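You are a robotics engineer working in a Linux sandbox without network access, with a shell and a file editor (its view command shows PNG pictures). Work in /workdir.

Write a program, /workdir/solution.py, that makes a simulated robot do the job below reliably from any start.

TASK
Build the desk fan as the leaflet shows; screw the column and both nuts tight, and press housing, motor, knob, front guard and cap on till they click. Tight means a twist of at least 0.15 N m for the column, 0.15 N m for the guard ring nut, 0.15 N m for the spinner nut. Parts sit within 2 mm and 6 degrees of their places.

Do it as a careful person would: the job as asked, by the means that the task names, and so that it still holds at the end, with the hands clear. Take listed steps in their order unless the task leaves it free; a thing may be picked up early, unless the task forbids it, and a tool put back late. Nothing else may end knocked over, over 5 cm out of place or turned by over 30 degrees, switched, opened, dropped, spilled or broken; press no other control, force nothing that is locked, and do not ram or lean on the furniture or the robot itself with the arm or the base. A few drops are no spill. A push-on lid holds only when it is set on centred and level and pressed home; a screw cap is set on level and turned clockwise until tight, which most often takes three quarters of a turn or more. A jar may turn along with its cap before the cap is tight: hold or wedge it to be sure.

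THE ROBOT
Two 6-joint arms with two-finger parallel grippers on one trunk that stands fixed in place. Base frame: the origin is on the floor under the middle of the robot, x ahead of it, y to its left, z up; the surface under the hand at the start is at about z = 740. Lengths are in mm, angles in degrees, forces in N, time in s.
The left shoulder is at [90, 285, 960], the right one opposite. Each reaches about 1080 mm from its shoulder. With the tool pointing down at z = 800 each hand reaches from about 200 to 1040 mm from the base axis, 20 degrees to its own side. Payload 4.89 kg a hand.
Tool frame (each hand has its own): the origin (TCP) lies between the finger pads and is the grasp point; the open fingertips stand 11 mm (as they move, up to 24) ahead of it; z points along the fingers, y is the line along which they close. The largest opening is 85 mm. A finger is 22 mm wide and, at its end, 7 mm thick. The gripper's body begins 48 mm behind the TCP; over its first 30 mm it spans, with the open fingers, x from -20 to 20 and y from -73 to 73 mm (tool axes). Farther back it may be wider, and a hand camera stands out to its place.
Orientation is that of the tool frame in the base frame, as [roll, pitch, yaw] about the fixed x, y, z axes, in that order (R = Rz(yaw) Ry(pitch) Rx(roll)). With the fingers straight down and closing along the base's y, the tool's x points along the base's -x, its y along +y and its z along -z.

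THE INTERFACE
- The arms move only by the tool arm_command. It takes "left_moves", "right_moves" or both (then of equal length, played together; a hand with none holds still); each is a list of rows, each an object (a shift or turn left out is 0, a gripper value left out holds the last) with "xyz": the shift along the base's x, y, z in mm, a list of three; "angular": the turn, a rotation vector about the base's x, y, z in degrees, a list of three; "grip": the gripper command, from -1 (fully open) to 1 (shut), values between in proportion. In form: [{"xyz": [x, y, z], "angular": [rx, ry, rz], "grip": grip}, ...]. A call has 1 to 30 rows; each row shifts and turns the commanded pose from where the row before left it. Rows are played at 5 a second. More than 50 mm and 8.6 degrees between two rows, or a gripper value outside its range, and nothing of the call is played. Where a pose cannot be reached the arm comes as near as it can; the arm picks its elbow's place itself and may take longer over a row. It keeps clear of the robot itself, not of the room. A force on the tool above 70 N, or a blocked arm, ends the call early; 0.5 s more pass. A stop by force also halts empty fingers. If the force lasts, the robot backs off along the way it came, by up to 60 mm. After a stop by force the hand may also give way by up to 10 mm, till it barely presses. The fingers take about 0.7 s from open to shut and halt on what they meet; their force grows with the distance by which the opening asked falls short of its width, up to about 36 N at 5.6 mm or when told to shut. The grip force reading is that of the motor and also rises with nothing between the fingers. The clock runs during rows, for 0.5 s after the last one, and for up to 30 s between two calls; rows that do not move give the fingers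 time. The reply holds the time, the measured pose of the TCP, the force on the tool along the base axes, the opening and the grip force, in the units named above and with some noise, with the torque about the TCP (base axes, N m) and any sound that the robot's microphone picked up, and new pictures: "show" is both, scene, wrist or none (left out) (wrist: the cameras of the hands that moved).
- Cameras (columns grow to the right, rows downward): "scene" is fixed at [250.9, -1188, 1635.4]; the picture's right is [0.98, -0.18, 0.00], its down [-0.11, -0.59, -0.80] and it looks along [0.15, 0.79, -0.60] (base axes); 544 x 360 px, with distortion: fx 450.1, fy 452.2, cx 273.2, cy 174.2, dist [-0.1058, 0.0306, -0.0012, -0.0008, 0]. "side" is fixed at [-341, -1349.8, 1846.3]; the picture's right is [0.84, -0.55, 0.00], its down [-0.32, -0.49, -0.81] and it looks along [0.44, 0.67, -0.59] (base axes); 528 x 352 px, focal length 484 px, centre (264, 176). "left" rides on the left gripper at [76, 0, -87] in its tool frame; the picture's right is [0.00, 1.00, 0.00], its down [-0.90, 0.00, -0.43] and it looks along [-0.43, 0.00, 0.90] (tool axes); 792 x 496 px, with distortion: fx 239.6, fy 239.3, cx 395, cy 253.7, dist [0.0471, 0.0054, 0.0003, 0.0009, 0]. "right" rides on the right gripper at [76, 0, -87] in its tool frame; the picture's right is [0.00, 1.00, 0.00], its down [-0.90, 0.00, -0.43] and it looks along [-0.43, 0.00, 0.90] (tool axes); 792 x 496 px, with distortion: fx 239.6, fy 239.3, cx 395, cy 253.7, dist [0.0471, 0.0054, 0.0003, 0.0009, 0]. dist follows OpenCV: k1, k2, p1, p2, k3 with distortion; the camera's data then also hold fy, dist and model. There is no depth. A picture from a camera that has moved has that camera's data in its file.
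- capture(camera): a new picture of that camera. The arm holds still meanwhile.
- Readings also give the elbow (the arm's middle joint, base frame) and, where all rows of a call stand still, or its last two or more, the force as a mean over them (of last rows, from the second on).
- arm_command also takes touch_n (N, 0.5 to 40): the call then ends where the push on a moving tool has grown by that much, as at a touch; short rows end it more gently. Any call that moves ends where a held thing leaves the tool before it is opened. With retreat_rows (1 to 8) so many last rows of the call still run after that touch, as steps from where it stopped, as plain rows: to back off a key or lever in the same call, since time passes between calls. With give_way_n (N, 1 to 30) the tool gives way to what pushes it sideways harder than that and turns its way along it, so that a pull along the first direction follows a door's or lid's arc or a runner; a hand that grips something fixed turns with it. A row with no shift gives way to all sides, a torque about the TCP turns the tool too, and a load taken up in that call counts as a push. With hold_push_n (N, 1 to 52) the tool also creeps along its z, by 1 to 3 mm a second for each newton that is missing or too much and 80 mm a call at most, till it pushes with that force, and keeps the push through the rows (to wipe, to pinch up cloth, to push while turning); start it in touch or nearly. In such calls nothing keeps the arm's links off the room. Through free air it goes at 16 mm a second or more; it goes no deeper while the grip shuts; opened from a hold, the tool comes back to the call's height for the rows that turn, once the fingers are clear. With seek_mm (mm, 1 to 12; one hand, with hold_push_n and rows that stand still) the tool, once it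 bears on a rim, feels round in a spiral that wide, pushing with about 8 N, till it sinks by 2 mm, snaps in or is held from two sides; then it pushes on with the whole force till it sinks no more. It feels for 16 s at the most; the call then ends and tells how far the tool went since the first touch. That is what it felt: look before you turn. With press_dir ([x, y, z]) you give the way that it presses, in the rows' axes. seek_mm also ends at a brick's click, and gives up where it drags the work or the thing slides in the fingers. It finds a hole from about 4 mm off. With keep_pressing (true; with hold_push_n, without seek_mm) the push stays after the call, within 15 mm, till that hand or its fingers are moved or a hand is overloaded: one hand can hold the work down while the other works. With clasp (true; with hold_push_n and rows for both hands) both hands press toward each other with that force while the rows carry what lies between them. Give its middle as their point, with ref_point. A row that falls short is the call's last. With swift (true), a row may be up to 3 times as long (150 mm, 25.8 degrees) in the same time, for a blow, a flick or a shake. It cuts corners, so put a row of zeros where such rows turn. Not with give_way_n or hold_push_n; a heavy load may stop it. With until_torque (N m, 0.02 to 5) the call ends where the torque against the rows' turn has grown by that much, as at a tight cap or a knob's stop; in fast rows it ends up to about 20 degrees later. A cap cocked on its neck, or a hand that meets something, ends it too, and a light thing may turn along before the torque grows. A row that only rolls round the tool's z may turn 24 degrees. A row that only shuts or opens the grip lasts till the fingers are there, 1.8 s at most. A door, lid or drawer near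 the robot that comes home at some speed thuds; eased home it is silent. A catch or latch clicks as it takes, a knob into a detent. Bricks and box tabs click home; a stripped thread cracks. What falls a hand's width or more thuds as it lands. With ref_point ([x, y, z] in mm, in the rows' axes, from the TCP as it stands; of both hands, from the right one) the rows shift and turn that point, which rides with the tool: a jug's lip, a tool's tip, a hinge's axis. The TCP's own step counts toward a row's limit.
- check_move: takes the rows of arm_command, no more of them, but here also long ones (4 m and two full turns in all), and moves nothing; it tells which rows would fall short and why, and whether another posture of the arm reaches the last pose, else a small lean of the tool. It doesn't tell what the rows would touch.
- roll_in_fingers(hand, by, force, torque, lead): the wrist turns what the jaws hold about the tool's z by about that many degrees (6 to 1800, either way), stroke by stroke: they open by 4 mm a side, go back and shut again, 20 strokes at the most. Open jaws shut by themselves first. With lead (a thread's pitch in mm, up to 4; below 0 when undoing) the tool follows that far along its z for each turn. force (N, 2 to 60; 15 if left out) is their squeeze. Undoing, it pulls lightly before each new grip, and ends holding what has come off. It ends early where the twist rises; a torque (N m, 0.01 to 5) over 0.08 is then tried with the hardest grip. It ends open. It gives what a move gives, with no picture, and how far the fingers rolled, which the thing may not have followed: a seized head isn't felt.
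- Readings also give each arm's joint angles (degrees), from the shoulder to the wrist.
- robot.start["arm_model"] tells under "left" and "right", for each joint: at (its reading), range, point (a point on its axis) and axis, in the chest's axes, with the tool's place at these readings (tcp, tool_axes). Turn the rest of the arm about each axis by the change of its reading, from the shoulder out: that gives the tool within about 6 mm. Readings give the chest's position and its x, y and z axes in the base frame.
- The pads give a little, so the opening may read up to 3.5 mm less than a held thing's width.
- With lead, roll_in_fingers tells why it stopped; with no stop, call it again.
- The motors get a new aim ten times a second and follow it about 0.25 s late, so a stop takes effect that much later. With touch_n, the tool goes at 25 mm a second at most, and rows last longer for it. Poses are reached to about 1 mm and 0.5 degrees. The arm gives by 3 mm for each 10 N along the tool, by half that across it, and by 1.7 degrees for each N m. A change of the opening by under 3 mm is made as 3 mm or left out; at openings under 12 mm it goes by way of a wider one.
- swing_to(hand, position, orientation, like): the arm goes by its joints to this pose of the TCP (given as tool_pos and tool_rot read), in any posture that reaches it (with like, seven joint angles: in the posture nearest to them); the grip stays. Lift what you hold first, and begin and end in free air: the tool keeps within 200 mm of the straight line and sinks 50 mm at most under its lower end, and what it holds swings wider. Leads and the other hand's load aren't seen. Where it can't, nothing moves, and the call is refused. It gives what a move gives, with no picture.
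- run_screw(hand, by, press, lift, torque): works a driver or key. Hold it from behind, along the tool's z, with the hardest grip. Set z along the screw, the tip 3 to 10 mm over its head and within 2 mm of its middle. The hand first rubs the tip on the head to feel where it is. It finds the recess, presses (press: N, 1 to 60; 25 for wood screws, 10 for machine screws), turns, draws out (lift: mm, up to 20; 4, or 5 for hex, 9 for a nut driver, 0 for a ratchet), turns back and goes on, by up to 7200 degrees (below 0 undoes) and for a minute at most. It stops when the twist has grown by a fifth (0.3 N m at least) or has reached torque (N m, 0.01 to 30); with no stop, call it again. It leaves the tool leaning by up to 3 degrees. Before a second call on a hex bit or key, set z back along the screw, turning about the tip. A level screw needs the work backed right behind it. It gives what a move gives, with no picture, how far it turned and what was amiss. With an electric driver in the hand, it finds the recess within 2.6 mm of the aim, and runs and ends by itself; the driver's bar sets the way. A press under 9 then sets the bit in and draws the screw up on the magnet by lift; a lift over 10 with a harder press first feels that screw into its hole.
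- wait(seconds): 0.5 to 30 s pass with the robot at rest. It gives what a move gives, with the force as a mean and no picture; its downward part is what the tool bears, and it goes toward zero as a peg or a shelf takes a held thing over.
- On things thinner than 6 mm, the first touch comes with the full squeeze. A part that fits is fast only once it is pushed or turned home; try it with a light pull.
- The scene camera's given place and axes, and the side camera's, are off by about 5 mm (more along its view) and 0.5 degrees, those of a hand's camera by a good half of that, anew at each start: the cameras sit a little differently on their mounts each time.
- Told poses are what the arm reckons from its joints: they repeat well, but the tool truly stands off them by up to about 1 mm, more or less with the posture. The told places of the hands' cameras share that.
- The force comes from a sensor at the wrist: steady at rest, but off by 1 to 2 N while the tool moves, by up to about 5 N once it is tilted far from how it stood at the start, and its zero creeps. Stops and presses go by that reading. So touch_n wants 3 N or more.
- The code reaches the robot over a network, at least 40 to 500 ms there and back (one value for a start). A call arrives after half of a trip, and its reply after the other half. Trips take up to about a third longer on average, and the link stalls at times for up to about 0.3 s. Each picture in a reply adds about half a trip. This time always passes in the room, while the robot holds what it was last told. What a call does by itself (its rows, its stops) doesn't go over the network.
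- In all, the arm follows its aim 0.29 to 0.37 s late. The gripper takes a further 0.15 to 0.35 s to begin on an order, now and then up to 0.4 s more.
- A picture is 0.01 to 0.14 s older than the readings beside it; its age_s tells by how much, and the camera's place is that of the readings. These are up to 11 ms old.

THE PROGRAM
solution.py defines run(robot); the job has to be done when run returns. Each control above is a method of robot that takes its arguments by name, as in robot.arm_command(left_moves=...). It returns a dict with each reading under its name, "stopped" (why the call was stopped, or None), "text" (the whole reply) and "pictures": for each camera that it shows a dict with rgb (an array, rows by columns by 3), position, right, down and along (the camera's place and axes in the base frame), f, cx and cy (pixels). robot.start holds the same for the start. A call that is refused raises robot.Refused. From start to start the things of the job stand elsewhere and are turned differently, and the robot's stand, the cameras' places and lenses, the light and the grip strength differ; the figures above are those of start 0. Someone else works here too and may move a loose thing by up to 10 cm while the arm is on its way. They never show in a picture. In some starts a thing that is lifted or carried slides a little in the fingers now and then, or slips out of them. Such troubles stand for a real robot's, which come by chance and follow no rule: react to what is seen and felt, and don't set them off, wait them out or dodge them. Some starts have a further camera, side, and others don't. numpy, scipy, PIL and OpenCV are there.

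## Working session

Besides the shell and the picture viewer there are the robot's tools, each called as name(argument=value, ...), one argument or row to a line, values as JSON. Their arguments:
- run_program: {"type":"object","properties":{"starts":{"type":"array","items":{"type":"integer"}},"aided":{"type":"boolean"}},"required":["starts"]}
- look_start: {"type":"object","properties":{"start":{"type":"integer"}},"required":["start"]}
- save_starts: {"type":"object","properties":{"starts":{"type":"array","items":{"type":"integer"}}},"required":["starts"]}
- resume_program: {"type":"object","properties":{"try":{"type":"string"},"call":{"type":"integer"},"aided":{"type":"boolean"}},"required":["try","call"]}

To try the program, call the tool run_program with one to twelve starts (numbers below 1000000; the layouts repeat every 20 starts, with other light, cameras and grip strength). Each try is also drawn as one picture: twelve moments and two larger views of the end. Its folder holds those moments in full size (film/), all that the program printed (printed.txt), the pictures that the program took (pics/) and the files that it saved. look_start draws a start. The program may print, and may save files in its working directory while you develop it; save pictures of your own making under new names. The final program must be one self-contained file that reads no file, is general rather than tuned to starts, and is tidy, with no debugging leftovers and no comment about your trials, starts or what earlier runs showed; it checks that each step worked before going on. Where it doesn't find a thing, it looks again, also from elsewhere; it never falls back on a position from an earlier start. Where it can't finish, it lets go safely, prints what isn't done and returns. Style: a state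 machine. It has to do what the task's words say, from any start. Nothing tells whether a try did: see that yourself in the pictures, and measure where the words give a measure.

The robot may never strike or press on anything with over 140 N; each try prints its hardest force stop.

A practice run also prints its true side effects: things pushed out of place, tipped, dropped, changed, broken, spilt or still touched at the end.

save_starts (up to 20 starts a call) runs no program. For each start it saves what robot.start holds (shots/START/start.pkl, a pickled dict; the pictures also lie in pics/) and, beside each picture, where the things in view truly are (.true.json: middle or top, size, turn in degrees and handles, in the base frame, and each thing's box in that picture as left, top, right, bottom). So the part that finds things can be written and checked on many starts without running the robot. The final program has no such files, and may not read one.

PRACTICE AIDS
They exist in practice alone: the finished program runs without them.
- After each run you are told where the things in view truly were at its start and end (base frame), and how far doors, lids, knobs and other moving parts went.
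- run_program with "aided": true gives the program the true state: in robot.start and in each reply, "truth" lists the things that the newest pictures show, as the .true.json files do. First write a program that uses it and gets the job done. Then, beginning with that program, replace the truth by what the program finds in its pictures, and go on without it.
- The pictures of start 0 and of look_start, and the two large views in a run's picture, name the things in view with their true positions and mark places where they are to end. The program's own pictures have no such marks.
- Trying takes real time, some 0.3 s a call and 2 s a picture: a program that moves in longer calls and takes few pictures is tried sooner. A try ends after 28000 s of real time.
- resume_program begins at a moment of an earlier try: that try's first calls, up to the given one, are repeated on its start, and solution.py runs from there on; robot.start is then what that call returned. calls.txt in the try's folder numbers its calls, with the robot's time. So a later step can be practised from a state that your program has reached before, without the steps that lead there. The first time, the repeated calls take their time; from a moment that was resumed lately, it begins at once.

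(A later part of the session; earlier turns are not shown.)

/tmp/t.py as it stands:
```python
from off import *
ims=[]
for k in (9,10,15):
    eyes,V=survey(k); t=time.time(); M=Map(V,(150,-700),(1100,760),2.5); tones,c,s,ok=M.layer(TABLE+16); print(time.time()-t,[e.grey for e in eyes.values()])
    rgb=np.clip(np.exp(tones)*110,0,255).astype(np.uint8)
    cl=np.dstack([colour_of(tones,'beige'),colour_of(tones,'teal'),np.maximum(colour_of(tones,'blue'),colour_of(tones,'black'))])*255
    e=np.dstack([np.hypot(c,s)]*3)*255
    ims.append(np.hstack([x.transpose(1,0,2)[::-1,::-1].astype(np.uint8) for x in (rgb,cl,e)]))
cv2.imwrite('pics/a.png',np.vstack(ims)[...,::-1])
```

```bash
cd /workdir && cat src/f_job.py dev/z_debug.py dev/build.sh dev/sum.sh dev/lg.sh
```

```text
# ---------------------------------------------------------------- the job

class Job:
    """The state machine. Each state is a method that returns the next one."""

    SETBACKS_A_STEP = 4
    SURVEY = [(440, 340), (580, 340), (720, 340), (720, 110), (580, 110), (440, 110)]
    SURVEY_HEIGHT = 1040.0

    def __init__(self, robot):
        self.robot = robot
        self.arms = [Arm(robot, side) for side in SIDES]
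        self.bench = Bench(self.arms)
        self.done = 0               # steps of the leaflet
        self.setbacks = 0           # in the present step
        self.moves_aside = 0        # in the present step
        self.plan = None
        self.gripped = None         # how the part showed in the fingers when they closed
        self.fan_seen_by = None
        self.calibrated = False

    @property
    def step(self):
        return STEPS[self.done]

    def run(self):
        state = self.set_up
        while state:
            try:
                state = state()
            except (Setback, self.robot.Refused) as setback:
                print(f"{state.__name__}: {setback}")
                self.setbacks += 1
                state = self.recover if self.setbacks <= self.SETBACKS_A_STEP else self.finish

    # -- helpers

    def travel(self, arm, goal, into=()):
        """Goes to the goal by a free way; feelingly where the last stretch leads in between things."""
        route = self.bench.route(arm, goal, into)
        arm.follow(route[:-1] if into else route, 25 if arm.load else 40)
        if into and not arm.follow([goal], 5, touch_n=5):
            raise Setback("something is in the way")
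        if length(goal.at - arm.pose.at) > 3 or length(rotation_vector(goal.axes @ arm.pose.axes.T)) > 2:
            arm.settle(goal, 1.0)

    def park(self, arm):
        place = fingers_down((430, np.sign(arm.points[0][1]) * 370, 1200), 0)
        if length(place.at - arm.pose.at) > 10:
            self.travel(arm, place)

    def make_room_for(self, arm):
        for other in self.arms:
            if other is not arm:
                self.park(other)

    def survey(self):
        """Pictures of the whole table from above, by both hands."""
        views = []
        for arm in self.arms:
            self.make_room_for(arm)
            arm.open(FULL_GAP)
            for x, y in self.SURVEY:
                self.travel(arm, fingers_down((x, np.sign(arm.points[0][1]) * y, self.SURVEY_HEIGHT), 0))
                views.append(arm.look())
        return views

    def take_stock(self, views):
        """Finds the fan and the parts that are still loose."""
        fan, *loose = find_parts(views, self.bench.room, [fan_after(self.done)] + [s.kind for s in STEPS[self.done:]])
        if fan is None:
            raise Setback("the fan's base is not to be seen")
        self.bench.fan, self.bench.loose, self.fan_seen_by = fan, [thing for thing in loose if thing], None

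    def look_down(self, arm, thing, yaw, height=145.0):
        heights = thing.pose.place(thing.stance.outline.points)[:, 2]
        spot = thing.middle * (1, 1, 0) + max(heights.mean(), np.percentile(heights, 80)) * UP
        pose = next(self.bench.outlooks(arm, spot, yaw, height), None)
        if pose is None:
            raise Setback(f"the {arm.side} hand gets no view of the {thing.kind.name}")
        self.travel(arm, pose)
        return arm.look()

    def examine(self, arm, thing, yaw):
        """The thing as the hand's camera sees it from straight above; from another side if need be."""
        misses = 0
        for _ in range(4):
            found = locate(self.look_down(arm, thing, yaw + 100 * misses), thing)
            if found and length(found.middle - thing.middle) < 6:
                return found
            thing, misses = found or thing, misses + (found is None)
            if misses == 2:
                break
        raise Setback(f"the {thing.kind.name} is not where it was")

    def first_plan(self, thing, arms):
        return next(self.bench.plans(thing, self.step, arms), None)

    def place_in_hand(self, view):
        """How far along the pads the view shows the held part off its reckoned place."""
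        load = self.plan.load
        fit = fit_outline([view], load.kind.outline, view.tool @ load.held, (8, 5, 3, 1.5), in_hand=True)
        return view.tool.local(fit.pose.at)[0] - load.held.at[0]

    def height_of_load(self):
        arm = self.plan.arm
        return (arm.pose @ self.plan.load.held).at[2] - TABLE

    def set_down(self, arm, aside):
        """Puts the held part on the table."""
        put = aside.pose @ arm.load.held.inverse()
        self.travel(arm, put.raised(20))
        arm.follow([put.raised(-5)], 2.5, touch_n=4)
        if arm.pose.at[2] > put.at[2] + 10:
            self.bench.room.strangers.append(standing(STRANGER, upright(*aside.middle)))
            raise Setback("the place on the table is not free")
        arm.unload()
        arm.open(arm.load.width + 14)
        arm.follow([backed_off(arm.pose, 50)], 20)
        self.bench.loose.append(aside)

    # -- states

    def set_up(self):
        """Learns the room, each camera's mount, and where the parts are."""
        for arm in self.arms:
            arm.follow([arm.pose.raised(max(self.SURVEY_HEIGHT + 20 - arm.pose.at[2], 0))])
        views = self.survey()
        room = self.bench.room = Room.seen_in(views)
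        table = np.array(list(product(np.arange(30, 400, 12) + room.front, range(-450, 450, 12), [TABLE])))
        for arm in self.arms:
            arm.eye.learn_grey([view for view in views if view.eye is arm.eye], table)
        self.take_stock(views)
        for arm in self.arms[::-1]:
            self.calibrate(arm)
        self.take_stock(views)
        self.calibrated = True
        return self.choose

    def calibrate(self, arm):
        """Corrects the camera's mount from views of the base at several turns of the wrist."""
        self.make_room_for(arm)
        fan, views, starts = self.bench.fan, [], []
        bearing = np.degrees(np.arctan2(*(fan.middle - arm.points[0])[1::-1]))
        for yaw, height in zip(range(-150, 151, 60), (150, 230) * 3):
            view = self.look_down(arm, fan, bearing + yaw, height)
            found = locate(view, fan, 20)
            if found:
                views.append(view)
                starts.append(found.pose)
        if len(views) < 4:
            raise Setback("the fan's base is not where it was")
        if fit_outline(views, fan.kind.outline, starts[0], (6, 4, 2, 1.5), eye=arm.eye, starts=starts).support < 0.5:
            arm.eye.mount = np.zeros(6)
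            raise Setback("the views of the fan's base do not agree")

    def search(self):
        self.take_stock(self.survey())
        return self.choose

    def choose(self):
        """Picks the next part of the leaflet, and the arm for it."""
        if self.done == len(STEPS):
            return self.finish
        for thing in self.bench.loose:
            if thing.kind is self.step.kind:
                self.plan = self.first_plan(thing, sorted(self.arms, key=lambda arm: abs(arm.points[0][1] - thing.middle[1])))
                if self.plan and self.moves_aside < 5:
                    return self.inspect
        raise Setback(f"no {self.step.kind.name} is in sight and in reach")

    def inspect(self):
        """Measures the fan and the part with the hand that is to join them."""
        arm, thing = self.plan.arm, self.plan.thing
        self.make_room_for(arm)
        arm.open(self.plan.gap)
        if self.fan_seen_by is not arm and not self.plan.aside:
            self.bench.fan, self.fan_seen_by = self.examine(arm, self.bench.fan, yaw_of(self.plan.put)), arm
        thing.pose = self.examine(arm, thing, yaw_of(self.plan.pick)).pose
        plan = self.first_plan(thing, [arm])
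        if plan is None:
            self.moves_aside += 1
            return self.choose
        self.plan = plan
        return self.pick

    def pick(self):
        plan, arm = self.plan, self.plan.arm
        if abs(arm.gap - plan.gap) > 2:
            arm.open(plan.gap)
        tips = plan.pick.place(tip_ahead(plan.load.width) * UP)
        depth = plan.thing.pose.place(plan.thing.kind.hull)[:, 2].max() + 14 - tips[2]
        hover = backed_off(plan.pick, depth / -plan.pick.axes[2, 2])
        self.travel(arm, hover)
        arm.settle(hover, 0.6)
        if not arm.follow([plan.pick], 5, touch_n=5):
            raise Setback(f"the fingers met something on the way to the {plan.thing.kind.name}")
        arm.shut_on(plan.load)
        slack = arm.pose.local(plan.thing.pose.at) - plan.load.held.at
        plan.load.held = plan.load.held.shifted(slack * (1, 0, 1))
        self.bench.loose.remove(plan.thing)
        if plan.aside:
            return self.move_aside
        self.gripped = self.place_in_hand(arm.look())
        if abs(self.gripped) > 3.5:
            arm.open(plan.gap)
            raise Setback(f"the {plan.thing.kind.name} sits off the middle of the fingers")
        return self.carry

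    def move_aside(self):
        """Stands the part where it can be taken from straight above."""
        self.moves_aside += 1
        self.set_down(self.plan.arm, self.plan.aside)
        return self.choose

    def carry(self):
        """Brings the part over its seat, and checks the hold and the fan's place there."""
        plan, arm, step, fan = self.plan, self.plan.arm, self.step, self.bench.fan
        for fan_checked in (False, True):
            plan.put = self.bench.seat_for(arm, plan.load, step, plan.put)
            if plan.put is None:
                raise Setback(f"the seat of the {step.kind.name} is out of reach")
            self.travel(arm, plan.put.raised(step.entry - step.home + 10), [self.bench.fan])
            view = arm.look()
            if abs(self.place_in_hand(view) - self.gripped) > 1.5:
                raise Setback(f"the {step.kind.name} has slid in the fingers")
            fit = fit_outline([view], fan.stance.outline, fan.pose)
            if fan_checked or (fit.in_sight > 0.1 and fit.support > 0.5 and length(fit.pose.at - fan.pose.at) < 2.5):
                return self.insert
            found = self.examine(arm, fan, yaw_of(plan.put))
            if length(found.middle - fan.middle) > 1.2:
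                self.bench.fan = found

    def insert(self):
        """Lowers the part into its seat, feeling for the way in where it catches."""
        plan, arm, step = self.plan, self.plan.arm, self.step
        arm.clicked = False
        above = plan.put.raised(step.entry - step.home + 3)
        if arm.follow([above], 3, touch_n=4):
            arm.settle(above)
        for help_in in ({}, {"seek_mm": 4}, {}, {"seek_mm": 5}, None):
            sink = self.height_of_load() - step.start + (0.5 if step.kind is REAR_GUARD else 3)
            arm.follow([arm.pose.raised(-sink)], 2, touch_n=4)
            if self.height_of_load() < step.start + 3:
                return {"lay": self.release, "click": self.press, "screw": self.screw}[step.fixing]
            if help_in is not None:
                arm.send([{}] * 4, hold_push_n=8, **help_in)
                arm.unload()
        raise Setback(f"the {step.kind.name} does not go into its seat")

    def press(self):
        arm = self.plan.arm
        for force in (18, 28, 38):
            if not arm.clicked:
                arm.send([{}] * 6, hold_push_n=force)
        if not arm.clicked:
            raise Setback(f"the {self.step.kind.name} does not click")
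        return self.release

    def wind_back(self):
        """Lets go of the nut, turns the wrist back as far as is free, and grips again."""
        arm, load = self.plan.arm, self.plan.load
        nut = arm.pose @ load.held
        arm.unload()
        arm.open(load.width + 10)
        rows = [{"angular": [0, 0, 20]}] * int(self.bench.free_turn(arm, 1) // 20)
        arm.send(rows + [{}])
        grip = self.step.kind.grips[0]
        height = nut.at[2] + grip.tips[2] + tip_ahead(grip.width)
        arm.settle(fingers_down((*nut.at[:2], height), yaw_of(arm.pose)), 0.6)
        arm.shut_on(load)
        load.held = upright(0, 0, arm.pose.at[2] - nut.at[2]) @ Pose(np.zeros(3), load.held.axes)

    def turn_on(self, pace, push, torque):
        """One clockwise stroke; gives whether the twist grew to torque."""
        arm = self.plan.arm
        rows = min(int(self.bench.free_turn(arm, -1) // pace), 30)
        return rows > 0 and bool(arm.send([{"angular": [0, 0, -pace]}] * rows, hold_push_n=push, until_torque=torque)["stopped"])

    def screw(self):
        """Runs the thread down till it bears."""
        for _ in range(16):
            if self.bench.free_turn(self.plan.arm, -1) < 120:
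                self.wind_back()
            if self.turn_on(10, 8, 0.13) and self.height_of_load() < self.step.home + 2:
                return self.tighten
        raise Setback(f"the {self.step.kind.name} does not run down its thread")

    def tighten(self):
        for torque in (0.24, 0.24, 0.2, 0.2):
            self.wind_back()
            if self.turn_on(4, 14, torque):
                return self.release
        raise Setback(f"the {self.step.kind.name} does not get tight")

    def release(self):
        arm = self.plan.arm
        arm.unload()
        arm.open(arm.load.width + (6 if self.step.kind is WEIGHT else 10))
        arm.follow([arm.pose.raised(30)], 12)
        self.bench.fan = standing(fan_after(self.done + 1), self.bench.fan.pose)
        return self.verify

    def verify(self):
        """Looks whether the fan shows the part in its seat."""
        arm = self.plan.arm
        self.done += 1
        self.setbacks = self.moves_aside = 0
        self.bench.fan, self.fan_seen_by = self.examine(arm, self.bench.fan, yaw_of(arm.pose)), arm
        return self.choose

    def recover(self):
        """Frees the hands: sets down what they hold, or else looks the table over again."""
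        self.moves_aside = 0
        for arm in self.arms:
            arm.read(self.robot.wait(seconds=0.5))
            if arm.pose.at[2] < self.SURVEY_HEIGHT - 5:
                arm.unload()
                if not arm.load and self.plan and arm.gap < self.plan.gap - 2:
                    arm.open(self.plan.gap)
                arm.follow([backed_off(arm.pose, 40) if not arm.load else arm.pose.raised(30)], 8)
            if arm.load:
                stance = self.plan.aside.stance if self.plan.aside else self.plan.thing.stance
                aside = self.bench.spot_for(arm, arm.load, stance, arm.pose.at, [])
                if aside is None:
                    raise Setback(f"there is no place for the {arm.load.kind.name}")
                self.set_down(arm, aside)
                return self.choose
        return self.search if self.calibrated else self.set_up

    def finish(self):
        """Takes the hands clear and tells what is not done."""
        for arm in self.arms:
            try:
                self.park(arm)
            except (Setback, self.robot.Refused) as setback:
                print(f"the {arm.side} hand stays where it is: {setback}")
        missing = [step.kind.name for step in STEPS[self.done:]]
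        print("not fitted: " + ", ".join(missing) if missing else "the fan is built")


def run(robot):
    Job(robot).run()


# ---- development only
import json as _json, pickle as _pickle, time as _time, os as _os, sys as _sys, glob as _glob, traceback as _tb
_D=dict(n=0,t=0,calls=0,truth={})
_TN={'fan':'desk fan base','motor':'desk fan motor'}
def _r(v,k=1): return np.round(np.asarray(v,float),k).tolist()
def _log(*a):
    with open('log.txt','a') as f: print(*a,file=f)
def _note(reply):
    _D['t']=reply.get('time',_D['t']); _D['calls']+=1
    if 'truth' in reply and reply.get('pictures'):
        for n in {t['name'] for t in reply['truth']}: _D['truth'][n]=[t for t in reply['truth'] if t['name']==n]
def _true(name,at):
    c=_D['truth'].get(_TN.get(name,name))
    if not c: return ''
    t=min(c,key=lambda t:length(np.subtract(t['centre'][:2],at[:2])))
    return f"err {_r(at[:2]-t['centre'][:2])} tyaw {t['yaw']} tilt {t['tilt']} foot {t['foot_top_z'][0]}"
class _Robot:
    def __init__(s,r): s.r=r; s.start=r.start; s.Refused=r.Refused
    def __getattr__(s,n):
        def f(**k):
            reply=getattr(s.r,n)(**k); _note(reply)
            ex=[l[:150] for l in reply['text'].split('\n') if l.strip() and not l.startswith(('time','left_','right_','chest','left joints','right joints','truth','picture'))]
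            o={a:b for a,b in k.items() if not a.endswith('_moves')}; h='left' if 'left_moves' in k else 'right'
            if n=='arm_command' and (ex or set(o)-{'show'} or 'grip' in k[h+'_moves'][0]):
                _log(f"      c{_D['calls']} {h[0]} {len(k[h+'_moves'])}x {o} p{reply[h+'_tool_pos']} r{reply[h+'_tool_rot']} F{reply[h+'_force']} T{reply[h+'_wrist_torque']} g{reply[h+'_finger_gap']}",*ex)
            for h,p in (reply.get('pictures') or {}).items(): _D['pic']=p
            return reply
        return f
_look=Arm.look
def look(self):
    v=_look(self); _D['n']+=1; v.name=f"v{_D['n']:03d}"
    cv2.imwrite(v.name+'.png',_D['pic']['rgb'][...,::-1]); d={k:(x.tolist() if hasattr(x,'tolist') else x) for k,x in _D['pic'].items() if k!='rgb'}
    d.update(tool_at=v.tool.at.tolist(),tool_axes=v.tool.axes.tolist(),gap=v.gap,side=self.side,mount=self.eye.mount.tolist(),grey=self.eye.grey.tolist(),load=self.load and [self.load.kind.name,self.load.held.at.tolist(),self.load.held.axes.tolist()],done=_D['job'].done,truth=_D['truth'])
    _json.dump(d,open(v.name+'.json','w')); return v
Arm.look=look
_locate=locate
def locate(view,thing,*a):
    f=_locate(view,thing,*a); g=f or thing; ft=fit_outline([view],g.stance.outline,g.pose,(1.5,))
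    _log(f"    {view.name} locate {thing.kind.name} {'ok' if f else 'NONE'} at {_r(g.middle[:2])} yaw {rotation_vector((g.pose@g.stance.rest.inverse()).axes)[2]:.1f} moved {length(g.middle-thing.middle):.1f} sup {ft.support:.2f} sight {ft.in_sight:.2f} col {colour_share(view,g,g.stance.filled):.2f}/{colour_share(view,g,g.stance.empty):.2f} cam {_r(view.camera().at-g.middle,0)}",_true(thing.kind.name,g.pose.place([0,0,g.kind.height/2])))
    return f
_pih=Job.place_in_hand
def place_in_hand(self,view):
    arm=self.plan.arm; f=_pih(self,view); fan=self.bench.fan; ft=fit_outline([view],fan.stance.outline,fan.pose)
    _log(f"    v{_D['n']:03d} inhand dx {f:.2f} gap {arm.gap}",_true(arm.load.kind.name,(arm.pose@arm.load.held).place([0,0,arm.load.kind.height/2])),f"z {(arm.pose@arm.load.held).at[2]:.1f}",f"fan {ft.in_sight:.2f} {ft.support:.2f} {length(ft.pose.at-fan.pose.at):.1f}" if length((arm.pose.at-fan.pose.at)[:2])<75 else ''); return f
Job.place_in_hand=place_in_hand
_cal=Job.calibrate
def calibrate(self,arm): _cal(self,arm); _log('    mount',arm.side,_r(arm.eye.mount,2))
Job.calibrate=calibrate
_ts=Job.take_stock
def take_stock(self,views):
    _ts(self,views); _log('    stock',[(t.kind.name[-6:],t.stance.name[0],_r(t.middle[:2],0),round(t.score,2)) for t in self.bench.things()])
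Job.take_stock=take_stock
def _pack(t): return (t.kind.name,t.stance.name,t.pose.at,t.pose.axes)
def _state(name):
    f=getattr(Job,name)
    def g(self):
        if name=='choose':
            b=self.bench; r=b.room
            _pickle.dump(dict(done=self.done,eyes=[(a.eye.mount,a.eye.grey) for a in self.arms],room=(r.front,r.left,r.easel.at,r.easel.axes,[_pack(t) for t in r.strangers]),fan=_pack(b.fan),loose=[_pack(t) for t in b.loose]),open(f"state_{_D['calls']}.pkl",'wb'))
        x=''
        if self.plan and name in('release','press','screw','tighten'): x=f'h {self.height_of_load():.1f} (start {self.step.start} home {self.step.home})'
        if name=='choose' and self.plan and self.plan.thing not in self.bench.loose: x='now '+str([(t['centre'],t['tilt'],t['foot_top_z']) for t in _D['truth'].get(_TN.get(self.plan.thing.kind.name,self.plan.thing.kind.name),[])])
        if name=='pick': p=self.plan; x=f"{p.arm.side} {p.thing.kind.name} tilt {np.degrees(np.arccos(min(1,-p.pick.axes[2,2]))):.0f} aside {p.aside and _r(p.aside.middle,0)}"
        _log(f"[{self.done}] {name} c{_D['calls']} t{_D['t']:.0f} real {_time.time()-_D['t0']:.0f} {x}")
        try: return f(self)
        except Setback as e: _log('  SETBACK',e); raise
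    g.__name__=name; setattr(Job,name,g)
for _n in _STATES: _state(_n)
def run(robot):
    _D['t0']=_time.time(); job=_D['job']=Job(_Robot(robot))
    if _RESUME:
        s=_pickle.load(open(_RESUME,'rb')); job.done=s['done']; job.calibrated=True; K={k.name:k for k in [st.kind for st in STEPS]+[STRANGER,fan_after(job.done)]}
        un=lambda p:Thing(K[p[0]],[x for x in K[p[0]].stances if x.name==p[1]][0],Pose(p[2],p[3]))
        for a,(m,g) in zip(job.arms,s['eyes']): a.eye.mount,a.eye.grey=m,g
        r=s['room']; job.bench.room=Room(r[0],r[1],Pose(r[2],r[3]),220.,[un(p) for p in r[4]]); job.bench.fan=un(s['fan']); job.bench.loose=[un(p) for p in s['loose']]
        job.set_up=job.choose
    job.run()
#!/bin/bash
# build.sh [final | state.pkl]
cd /workdir; cat src/[a-y]_*.py > solution.py
if [ "$1" != final ]; then
  python3 - "$1" <<'P' >> solution.py
import re,sys
s=open('/workdir/src/f_job.py').read(); s=s[s.index('# -- states'):]
print('_STATES=',re.findall(r'def (\w+)\(self\):',s)); print('_RESUME=',repr(sys.argv[1] and '/workdir/'+sys.argv[1]))
P
  cat dev/z_debug.py >> solution.py
fi
python3 -m py_compile solution.py
#!/bin/bash
# sum.sh prefix : one line per run, with setbacks
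for d in /workdir/runs/$1*; do echo "== $(basename $d): $(grep -E '^\[' $d/log.txt | tail -1 | cut -c1-50) | $(tail -1 $d/printed.txt | cut -c1-90)"; awk '/^\[/{s=$1" "$2" "$3} /SETBACK/{print "   ",s,$0}' $d/log.txt | cut -c1-130 | head -${2:-8}; done
#!/bin/bash
# lg.sh dir regex [from-step] [to-step]
awk -v a=${3:-0} -v b=${4:-99} '/^\[/{k=substr($1,2)+0} k>=a&&k<=b' /workdir/runs/$1/log.txt | grep -E "$2" | sed -E "s/^ +//; s/ tilt 0//; s/ r\[[^]]*\]//; s/, /,/g; s/ foot 740.0//; s/stopped in row ([0-9]+) \([a-z]+ hand\): (.{12}).*/stop\1 \2/; s/'//g; s/ real [0-9]+//" | cut -c1-${W:-150}
```

```bash
cd /workdir && cat dev/off.py dev/t.py dev/pl.py dev/rb.py dev/sl.py; ls runs | tail -30; du -sh runs shots; df -h . | tail -1
```

```text
import sys,glob,json,time,pickle; sys.path.insert(0,'/workdir/dev')
import numpy as np,cv2
from lay import layout
src=''.join(open(f).read() for f in sorted(glob.glob('/workdir/src/[a-y]_*.py')))
import types
S=types.ModuleType('S'); sys.modules['S']=S; exec(compile(src,'S','exec'),S.__dict__); globals().update({k:v for k,v in S.__dict__.items() if not k.startswith('__')})
TN={'fan':'desk fan base','motor':'desk fan motor'}; BASE=fan_after(0); KINDS=[BASE]+[s.kind for s in STEPS]
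def loadview(f,eye,gap=85,held=None):
    f=f.replace('.png',''); d=json.load(open(f+'.json')); d['rgb']=cv2.imread(f+'.png')[...,::-1]
    r,dn,al=(np.array(d[k]) for k in ('right','down','along'))
    if 'tool_at' in d: tool=Pose(np.array(d['tool_at']),np.array(d['tool_axes'])); gap=d['gap']
    else:
        x=-0.902*dn-0.431*al; z=-0.431*dn+0.902*al; R=np.c_[x,r,z]; tool=Pose(np.array(d['position'])-R@CAMERA_IN_TOOL,R)
    return View(eye,d,tool,gap,held)
def survey(k):
    D=glob.glob(f'/workdir/runs/01[89]_start{k}')[0]; eyes={h:Eye() for h in SIDES}; V=[]
    for h in SIDES:
        v=[loadview(f,eyes[h]) for f in sorted(glob.glob(f'{D}/sv*_{h}.png'))]; V+=v
    room=Room.seen_in(V); pts=np.array([(room.front+x,y,TABLE) for x in range(30,400,12) for y in range(-450,450,12)],float)
    for e in eyes.values(): e.learn_grey([v for v in V if v.eye is e],pts)
    return eyes,V,room
KN={k.name:k for k in KINDS}
def lv(D,n):
    f=f'{D}/v{n:03d}'; d=json.load(open(f+'.json')); e=Eye(); e.mount=np.array(d['mount']); e.grey=np.array(d['grey'])
    load=d['load'] and Load(KN[d['load'][0]],Pose(np.array(d['load'][1]),np.array(d['load'][2])),0)
    v=loadview(f,e,held=load and load.held.place(load.kind.hull)); v.load=load; v.d=d; return v
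def tile(v,outl,c,span,size=300,beside=True):
    uv=v.project(c); s=max(abs(v.project(c+[0,span,0])-uv).max(),abs(v.project(c+[span,0,0])-uv).max()); k=size/2/s
    M=np.array([[k,0,size/2-k*uv[0]],[0,k,size/2-k*uv[1]]]); im=cv2.warpAffine(v.image,M,(size,size),flags=cv2.INTER_CUBIC); im=np.clip(im*1.1,0,255).astype(np.uint8)
    if outl is not None:
      seen=v.snap(outl,2,beside)[0]
      for p in v.project(outl.points[seen]): cv2.circle(im,tuple(np.round((p*k+M[:,2])*8).astype(int)),8,(255,0,0),-1,cv2.LINE_AA,3)
    return im
def sheet(tiles,w=5):
    tiles=list(tiles)
    while len(tiles)%w: tiles.append(tiles[0]*0)
    cv2.imwrite('/tmp/m.png',np.vstack([np.hstack(tiles[i:i+w]) for i in range(0,len(tiles),w)])[...,::-1])
import os; os.environ['OMP_NUM_THREADS']='1'; os.environ['OPENBLAS_NUM_THREADS']='1'
from off import *
from multiprocessing import Pool
cv2.setNumThreads(1)
def one(k):
    t=time.time(); eyes,V,room=survey(k); T=layout(k)
    o=f'{k} s{len(room.strangers)}|'
    F=find_parts(V,room,KINDS)
    chart=Map(V,(room.front-90,room.left-1270),(room.front+660,room.left+30),2.0); al=room.holds(chart.grid,5.)&chart.layer(TABLE,'known')
    for kd,f in zip(KINDS,F):
        if f is None: o+=f' {kd.name}:NONE'; continue
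        c=[x for x in T if x['name']==TN.get(f.kind.name,f.kind.name)]
        mid=f.pose.place([0,0,f.kind.height/2])
        e=min(np.hypot(*(mid[:2]-x['centre'][:2])) for x in c)
        ly=c[0]['foot_top_z'][1]-740<f.kind.height-5
        fp=max([q.score for st in kd.stances for q in chart.candidates(kd,st,al,12) if not any(q.overlaps(g) for g in F+room.strangers if g)],default=0)
        o+=f' {f.kind.name.split()[-1][:3]}{"L" if f.stance.name!="upright" else ""}{"?!" if ly!=(f.stance.name!="upright") else ""}:{f.score*100:.0f}'+(f'/{fp*100:.0f}' if fp>0.05 else '')+(f'[!{e:.0f} {mid[:2].round()}]' if e>10 else '')
    return o
with Pool(2) as p:
    for o in p.imap(one,[int(a) for a in sys.argv[1:]] or range(20)): print(o,flush=True)
import os; os.environ['OMP_NUM_THREADS']='1'; os.environ['OPENBLAS_NUM_THREADS']='1'
from off import *
from multiprocessing import Pool
cv2.setNumThreads(1)
class R: pass
def bench(k):
    r=R(); r.start=pickle.load(open(f'/workdir/shots/{k}/start.pkl','rb')); arms=[Arm(r,h) for h in SIDES]; B=Bench(arms)
    f=f'/tmp/found{k}.pkl'
    if not os.path.exists(f):
        eyes,V,room=survey(k); F=find_parts(V,room,KINDS); pickle.dump((room.front,room.left,room.easel,[s.pose for s in room.strangers],[(t.kind.stances.index(t.stance),t.pose) for t in F]),open(f,'wb'))
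    a,b,c,d,F=pickle.load(open(f,'rb')); B.room=Room(a,b,c,220.,[standing(STRANGER,p) for p in d])
    F=[Thing(kd,kd.stances[i],p) for kd,(i,p) in zip(KINDS,F)]; B.fan=F[0]; B.loose=F[1:]; return B
def one(k):
    B=bench(k); o=f'{k}:'; t0=time.time(); worst=0
    for i,st in enumerate(STEPS):
        B.fan=standing(fan_after(i),B.fan.pose); th=B.loose[0]; o+=f' {th.kind.name.split()[-1][:3]}='
        for n in range(4):
            arms=sorted(B.arms,key=lambda a:abs(a.points[0][1]-th.middle[1])); t=time.time()
            p=next(B.plans(th,st,arms),None); worst=max(worst,time.time()-t)
            if p is None: o+='NONE!!'; break
            tl=np.degrees(np.arccos(min(1,-p.pick.axes[2,2]))); o+=p.arm.side[0].upper()+(f'{tl:.0f}' if tl>1 else '')+('n' if p.gap<p.load.width+15 else '')
            if next(B.outlooks(p.arm,th.middle+[0,0,th.kind.height*0+20],0),None) is None: o+='(nolook)'
            if not p.aside: break
            o+='>'; th=B.loose[0]=p.aside
        B.loose.pop(0)
    return o+f' {time.time()-t0:.0f}s worst {worst:.1f}'
if __name__=='__main__':
  with Pool(2) as p:
    for o in p.imap(one,[int(a) for a in sys.argv[1:]] or range(20)): print(o,flush=True)
from off import *
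class R: pass
def rebuild(D,c,poses={},gaps={}):
    k=int(D.split('start')[1])%20; r=R(); r.start=pickle.load(open(f'/workdir/shots/{k}/start.pkl','rb')); r.Refused=Exception; job=Job(r)
    s=pickle.load(open(f'/workdir/runs/{D}/state_{c}.pkl','rb')); job.done=s['done']; K={k.name:k for k in [st.kind for st in STEPS]+[STRANGER,fan_after(job.done)]}
    un=lambda p:Thing(K[p[0]],[x for x in K[p[0]].stances if x.name==p[1]][0],Pose(p[2],p[3]))
    r=s['room']; B=job.bench; B.room=Room(r[0],r[1],Pose(r[2],r[3]),220.,[un(p) for p in r[4]]); B.fan=un(s['fan']); B.loose=[un(p) for p in s['loose']]
    for a in job.arms:
        p=poses.get(a.side,fingers_down((430,np.sign(a.points[0][1])*350,1090),0)); a.joints=a.solve(p); a.pose=p; a.gap=gaps.get(a.side,85)
    return job
def why(B,arm,j,without=()):
    l,t=arm.link_balls(j); h=B.hand([t],arm.gap,arm.load); o=[a for a in B.arms if a is not arm][0]
    th=np.vstack([o.link_balls(o.joints)[0],B.hand([o.pose],o.gap)]); m=np.vstack([l,h[h[:,3]>20]])
    return f"L{B.clearance(l):.0f} H{B.clearance(h,without):.0f} O{(np.linalg.norm(m[:,None,:3]-th[:,:3],axis=-1)-m[:,3:]-th[:,3]).min():.0f}"
def show(B,arm,goal):
    print('now',arm.joints.round(),'goal',goal.at.round(),arm.solve(goal).round())
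    for nm,p,j in (('up',arm.pose,arm.joints),('down',goal,arm.solve(goal))):
        o=[]
        for i in range(0,10,2):
            j=arm.solve(p.raised(30*i),j)
            if j is None: break
            o.append(why(B,arm,j))
        print(' ',nm,o)
    print('  across',[why(B,arm,j) for j in np.linspace(arm.solve(arm.pose.raised(60)),arm.solve(goal.raised(60)),6)])
def last(D,n): v=lv('/workdir/runs/'+D,n); return v.tool
if __name__=='__main__':
  for D,c,side,n,gap,look in (('022_start0',57,'right',25,72,1),('022_start3',140,'left',54,72,0),('022_start5',231,'left',60,45,0),('022_start8',506,'right',92,60,0)):
    job=rebuild(D,c,{side:last(D,n)},{side:gap}); B=job.bench; arm=job.arms[SIDES.index(side)]; v=lv('/workdir/runs/'+D,n)
    th=min([t for t in B.loose if t.kind is job.step.kind],key=lambda t:length(t.middle-v.camera().at)); p=job.first_plan(th,[arm]); print(D,arm.range[5])
    goal=next(B.outlooks(arm,th.middle+[0,0,22],yaw_of(p.pick),145)) if look else backed_off(p.pick,25)
    show(B,arm,goal)
from off import *
import re,collections
def level_edges(view):
    return np.maximum(-edges_of(np.log(view.image[100:400,150:640]+8))[0],0)
def slide(a,b,fake=0):
    mask=(a.free_mask(False)>cv2.erode(a.free_mask(True),np.ones((1,1),np.uint8)))[100:400,150:640]
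    ea,eb=level_edges(a),level_edges(b)
    if fake: eb=np.roll(eb,fake,0)
    ea=(ea-ea[mask].mean())*mask
    return np.array([(ea*np.roll(eb,-s,0)).sum() for s in range(-16,17)])/(ea*ea).sum()
R=collections.defaultdict(list)
for D in sum([sorted(glob.glob('/workdir/runs/'+p+'*')) for p in sys.argv[1:]],[]):
    ns=[int(x) for x in re.findall(r'v(\d+) inhand',open(D+'/log.txt').read())]
    for n,m in zip(ns,ns[1:]):
        if m-n>2: continue
        a,b=lv(D,n),lv(D,m)
        if not a.load or not b.load or a.tool.at[2]>b.tool.at[2]-5: continue
        c=slide(a,b); k=np.argmax(c)-16; R[a.load.kind.name].append((k,c[15:18].max(),np.r_[c[:14],c[19:]].max(),D[-10:],m))
for k,v in R.items():
    print(k[-8:],len(v),collections.Counter(int(x[0]) for x in v).most_common(),'peak min %.2f'%min(x[1] for x in v),'ratio max %.2f'%sorted(x[2]/max(x[1],.01) for x in v)[-1],[(x[3],x[4],int(x[0]),round(float(x[1]),2),round(float(x[2]),2)) for x in v if abs(x[0])>1][:4])
018_start5
018_start6
018_start7
018_start8
018_start9
019_start10
019_start11
019_start12
019_start13
019_start14
019_start15
019_start16
019_start17
019_start18
019_start19
020_start12
021_start0
021_start1
021_start12
022_start0
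022_start2
022_start3
022_start4
022_start5
022_start6
022_start7
022_start8
023_start1
023_start2
023_start4
2.5G	runs
99M	shots
/dev/vda        252G  4.0G   78G   5% /
```

View /workdir/start0/pics/000_scene.png

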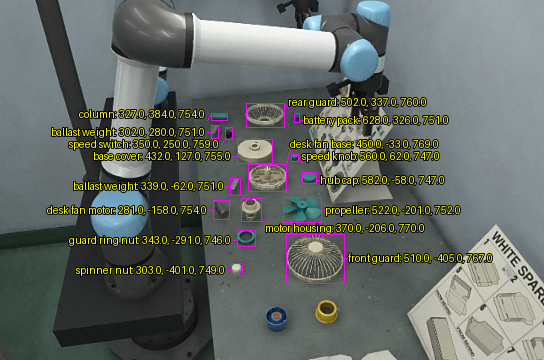

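```bash
cd /workdir && cat dev/lay.py; ls runs/023_start1 | head -30; grep -E '^\[' runs/022_start6/log.txt | awk '{print $1,$2,$4}' | tr '\n' ';' | cut -c1-2500
```

```text
import json,glob,numpy as np
def layout(k):
    T=[]
    for f in sorted(glob.glob(f'/workdir/shots/{k}/pics/*.true.json')):
        for t in json.load(open(f))['things']:
            if not any(u['name']==t['name'] and np.linalg.norm(np.subtract(u['centre'],t['centre']))<3 for u in T): T.append(t)
    return T
PARTS=['desk fan base','ballast weight','battery pack','speed switch','base cover','rear guard','propeller','column','speed knob','motor housing','desk fan motor','guard ring nut','spinner nut','front guard','hub cap']
if __name__=='__main__':
  for k in range(20):
    T=layout(k); P=[t for t in T if t['name'] in PARTS]; b=[t for t in P if t['name']=='desk fan base'][0]; lf=[t for t in T if t['name']=='desk fan leaflet']
    d=lambda t,s:int(np.hypot(t['centre'][0]-60,t['centre'][1]-420*s))
    far=[(t['name'][-6:],int(t['centre'][0]),int(t['centre'][1]),min(d(t,1),d(t,-1))) for t in P if min(d(t,1),d(t,-1))>880 or min(d(t,1),d(t,-1))<300]
    gaps=[]
    for i,a in enumerate(P):
        for c in P[i+1:]:
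            r=lambda t:max(t['size'][:2])/2 if t['foot_top_z'][1]-740>30 or t['name'] not in('column','desk fan motor') else 36
            gaps.append(np.hypot(*(np.subtract(a['centre'],c['centre'])[:2]))-r(a)-r(c))
    print(k,len(P),'base',b['centre'][:2],'dL',d(b,1),'dR',d(b,-1),'leaf',lf and lf[0]['centre'][:2],'ymax',max(t['centre'][1] for t in P),'mingap',int(min(gaps)),far)
calls.txt
film
film.png
log.txt
pics
printed.txt
solution.py
v001.json
v001.png
v002.json
v002.png
v003.json
v003.png
v004.json
v004.png
v005.json
v005.png
v006.json
v006.png
v007.json
v007.png
v008.json
v008.png
v009.json
v009.png
v010.json
v010.png
v011.json
v011.png
v012.json
[0] set_up t0;[0] choose t130;[0] inspect t130;[0] pick t154;[0] carry t161;[0] recover t174;[0] choose t190;[0] inspect t190;[0] pick t210;[0] carry t217;[0] insert t228;[0] release t237;[0] verify t239;[1] choose t242;[1] inspect t242;[1] pick t262;[1] carry t269;[1] insert t282;[1] release t295;[1] verify t298;[2] choose t301;[2] inspect t301;[2] pick t332;[2] carry t338;[2] insert t355;[2] release t363;[2] verify t366;[3] choose t368;[3] inspect t368;[3] pick t374;[3] carry t386;[3] recover t395;[3] choose t408;[3] inspect t408;[3] pick t412;[3] carry t419;[3] insert t428;[3] release t436;[3] verify t439;[4] choose t442;[4] inspect t442;[4] pick t448;[4] carry t454;[4] insert t470;[4] release t481;[4] verify t484;[5] choose t487;[5] inspect t487;[5] pick t510;[5] carry t517;[5] insert t524;[5] press t536;[5] release t538;[5] verify t545;[6] choose t548;[6] inspect t548;[6] pick t567;[6] carry t574;[6] insert t581;[6] screw t590;[6] wind_back t595;[6] wind_back t615;[6] wind_back t634;[6] tighten t651;[6] wind_back t651;[6] release t659;[6] verify t662;[7] choose t665;[7] inspect t665;[7] pick t682;[7] carry t689;[7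] insert t696;[7] press t704;[7] release t708;[7] verify t716;[8] choose t719;[8] inspect t719;[8] pick t725;[8] move_aside t737;[8] choose t750;[8] inspect t750;[8] pick t756;[8] carry t768;[8] insert t777;[8] press t790;[8] release t791;[8] verify t798;[9] choose t801;[9] inspect t801;[9] pick t820;[9] recover t826;[9] search t831;[9] choose t882;[9] inspect t882;[9] pick t903;[9] carry t909;[9] insert t931;[9] release t937;[9] verify t940;[10] choose t943;[10] inspect t943;[10] pick t962;[10] carry t969;[10] insert t983;[10] screw t992;[10] wind_back t995;[10] wind_back t1012;[10] wind_back t1029;[10] wind_back t1045;[10] tighten t1062;[10] wind_back t1062;[10] release t1068;[10] verify t1071;[11] choose t1074;[11] inspect t1074;[11] pick t1080;[11] carry t1087;[11] insert t1098;[11] release t1110;[11] verify t1112;[12] choose t1115;[12] inspect t1115;[12] pick t1122;[12] carry t1130;[12] insert t1142;[12] screw t1150;[12] wind_back t1157;[12] wind_back t1174;[12] wind_back t1192;[12] wind_back t1210;[12] wind_back t1226;[12] wind_back t1245;[12] wind_back t1262;[12] tighten t1274;[12] wind_back t1274;[12] release t1282;[12] verify t1285;[13] choose t1288;[13] inspect t1288;[13] pick t1295;[13] carry t1302;[13] insert t1323;[13] press t1332;[13] release t1336;[13] verify t1342;[14] choose t1345;[14] inspect t1345;[14] recover t1347;[14] se
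```

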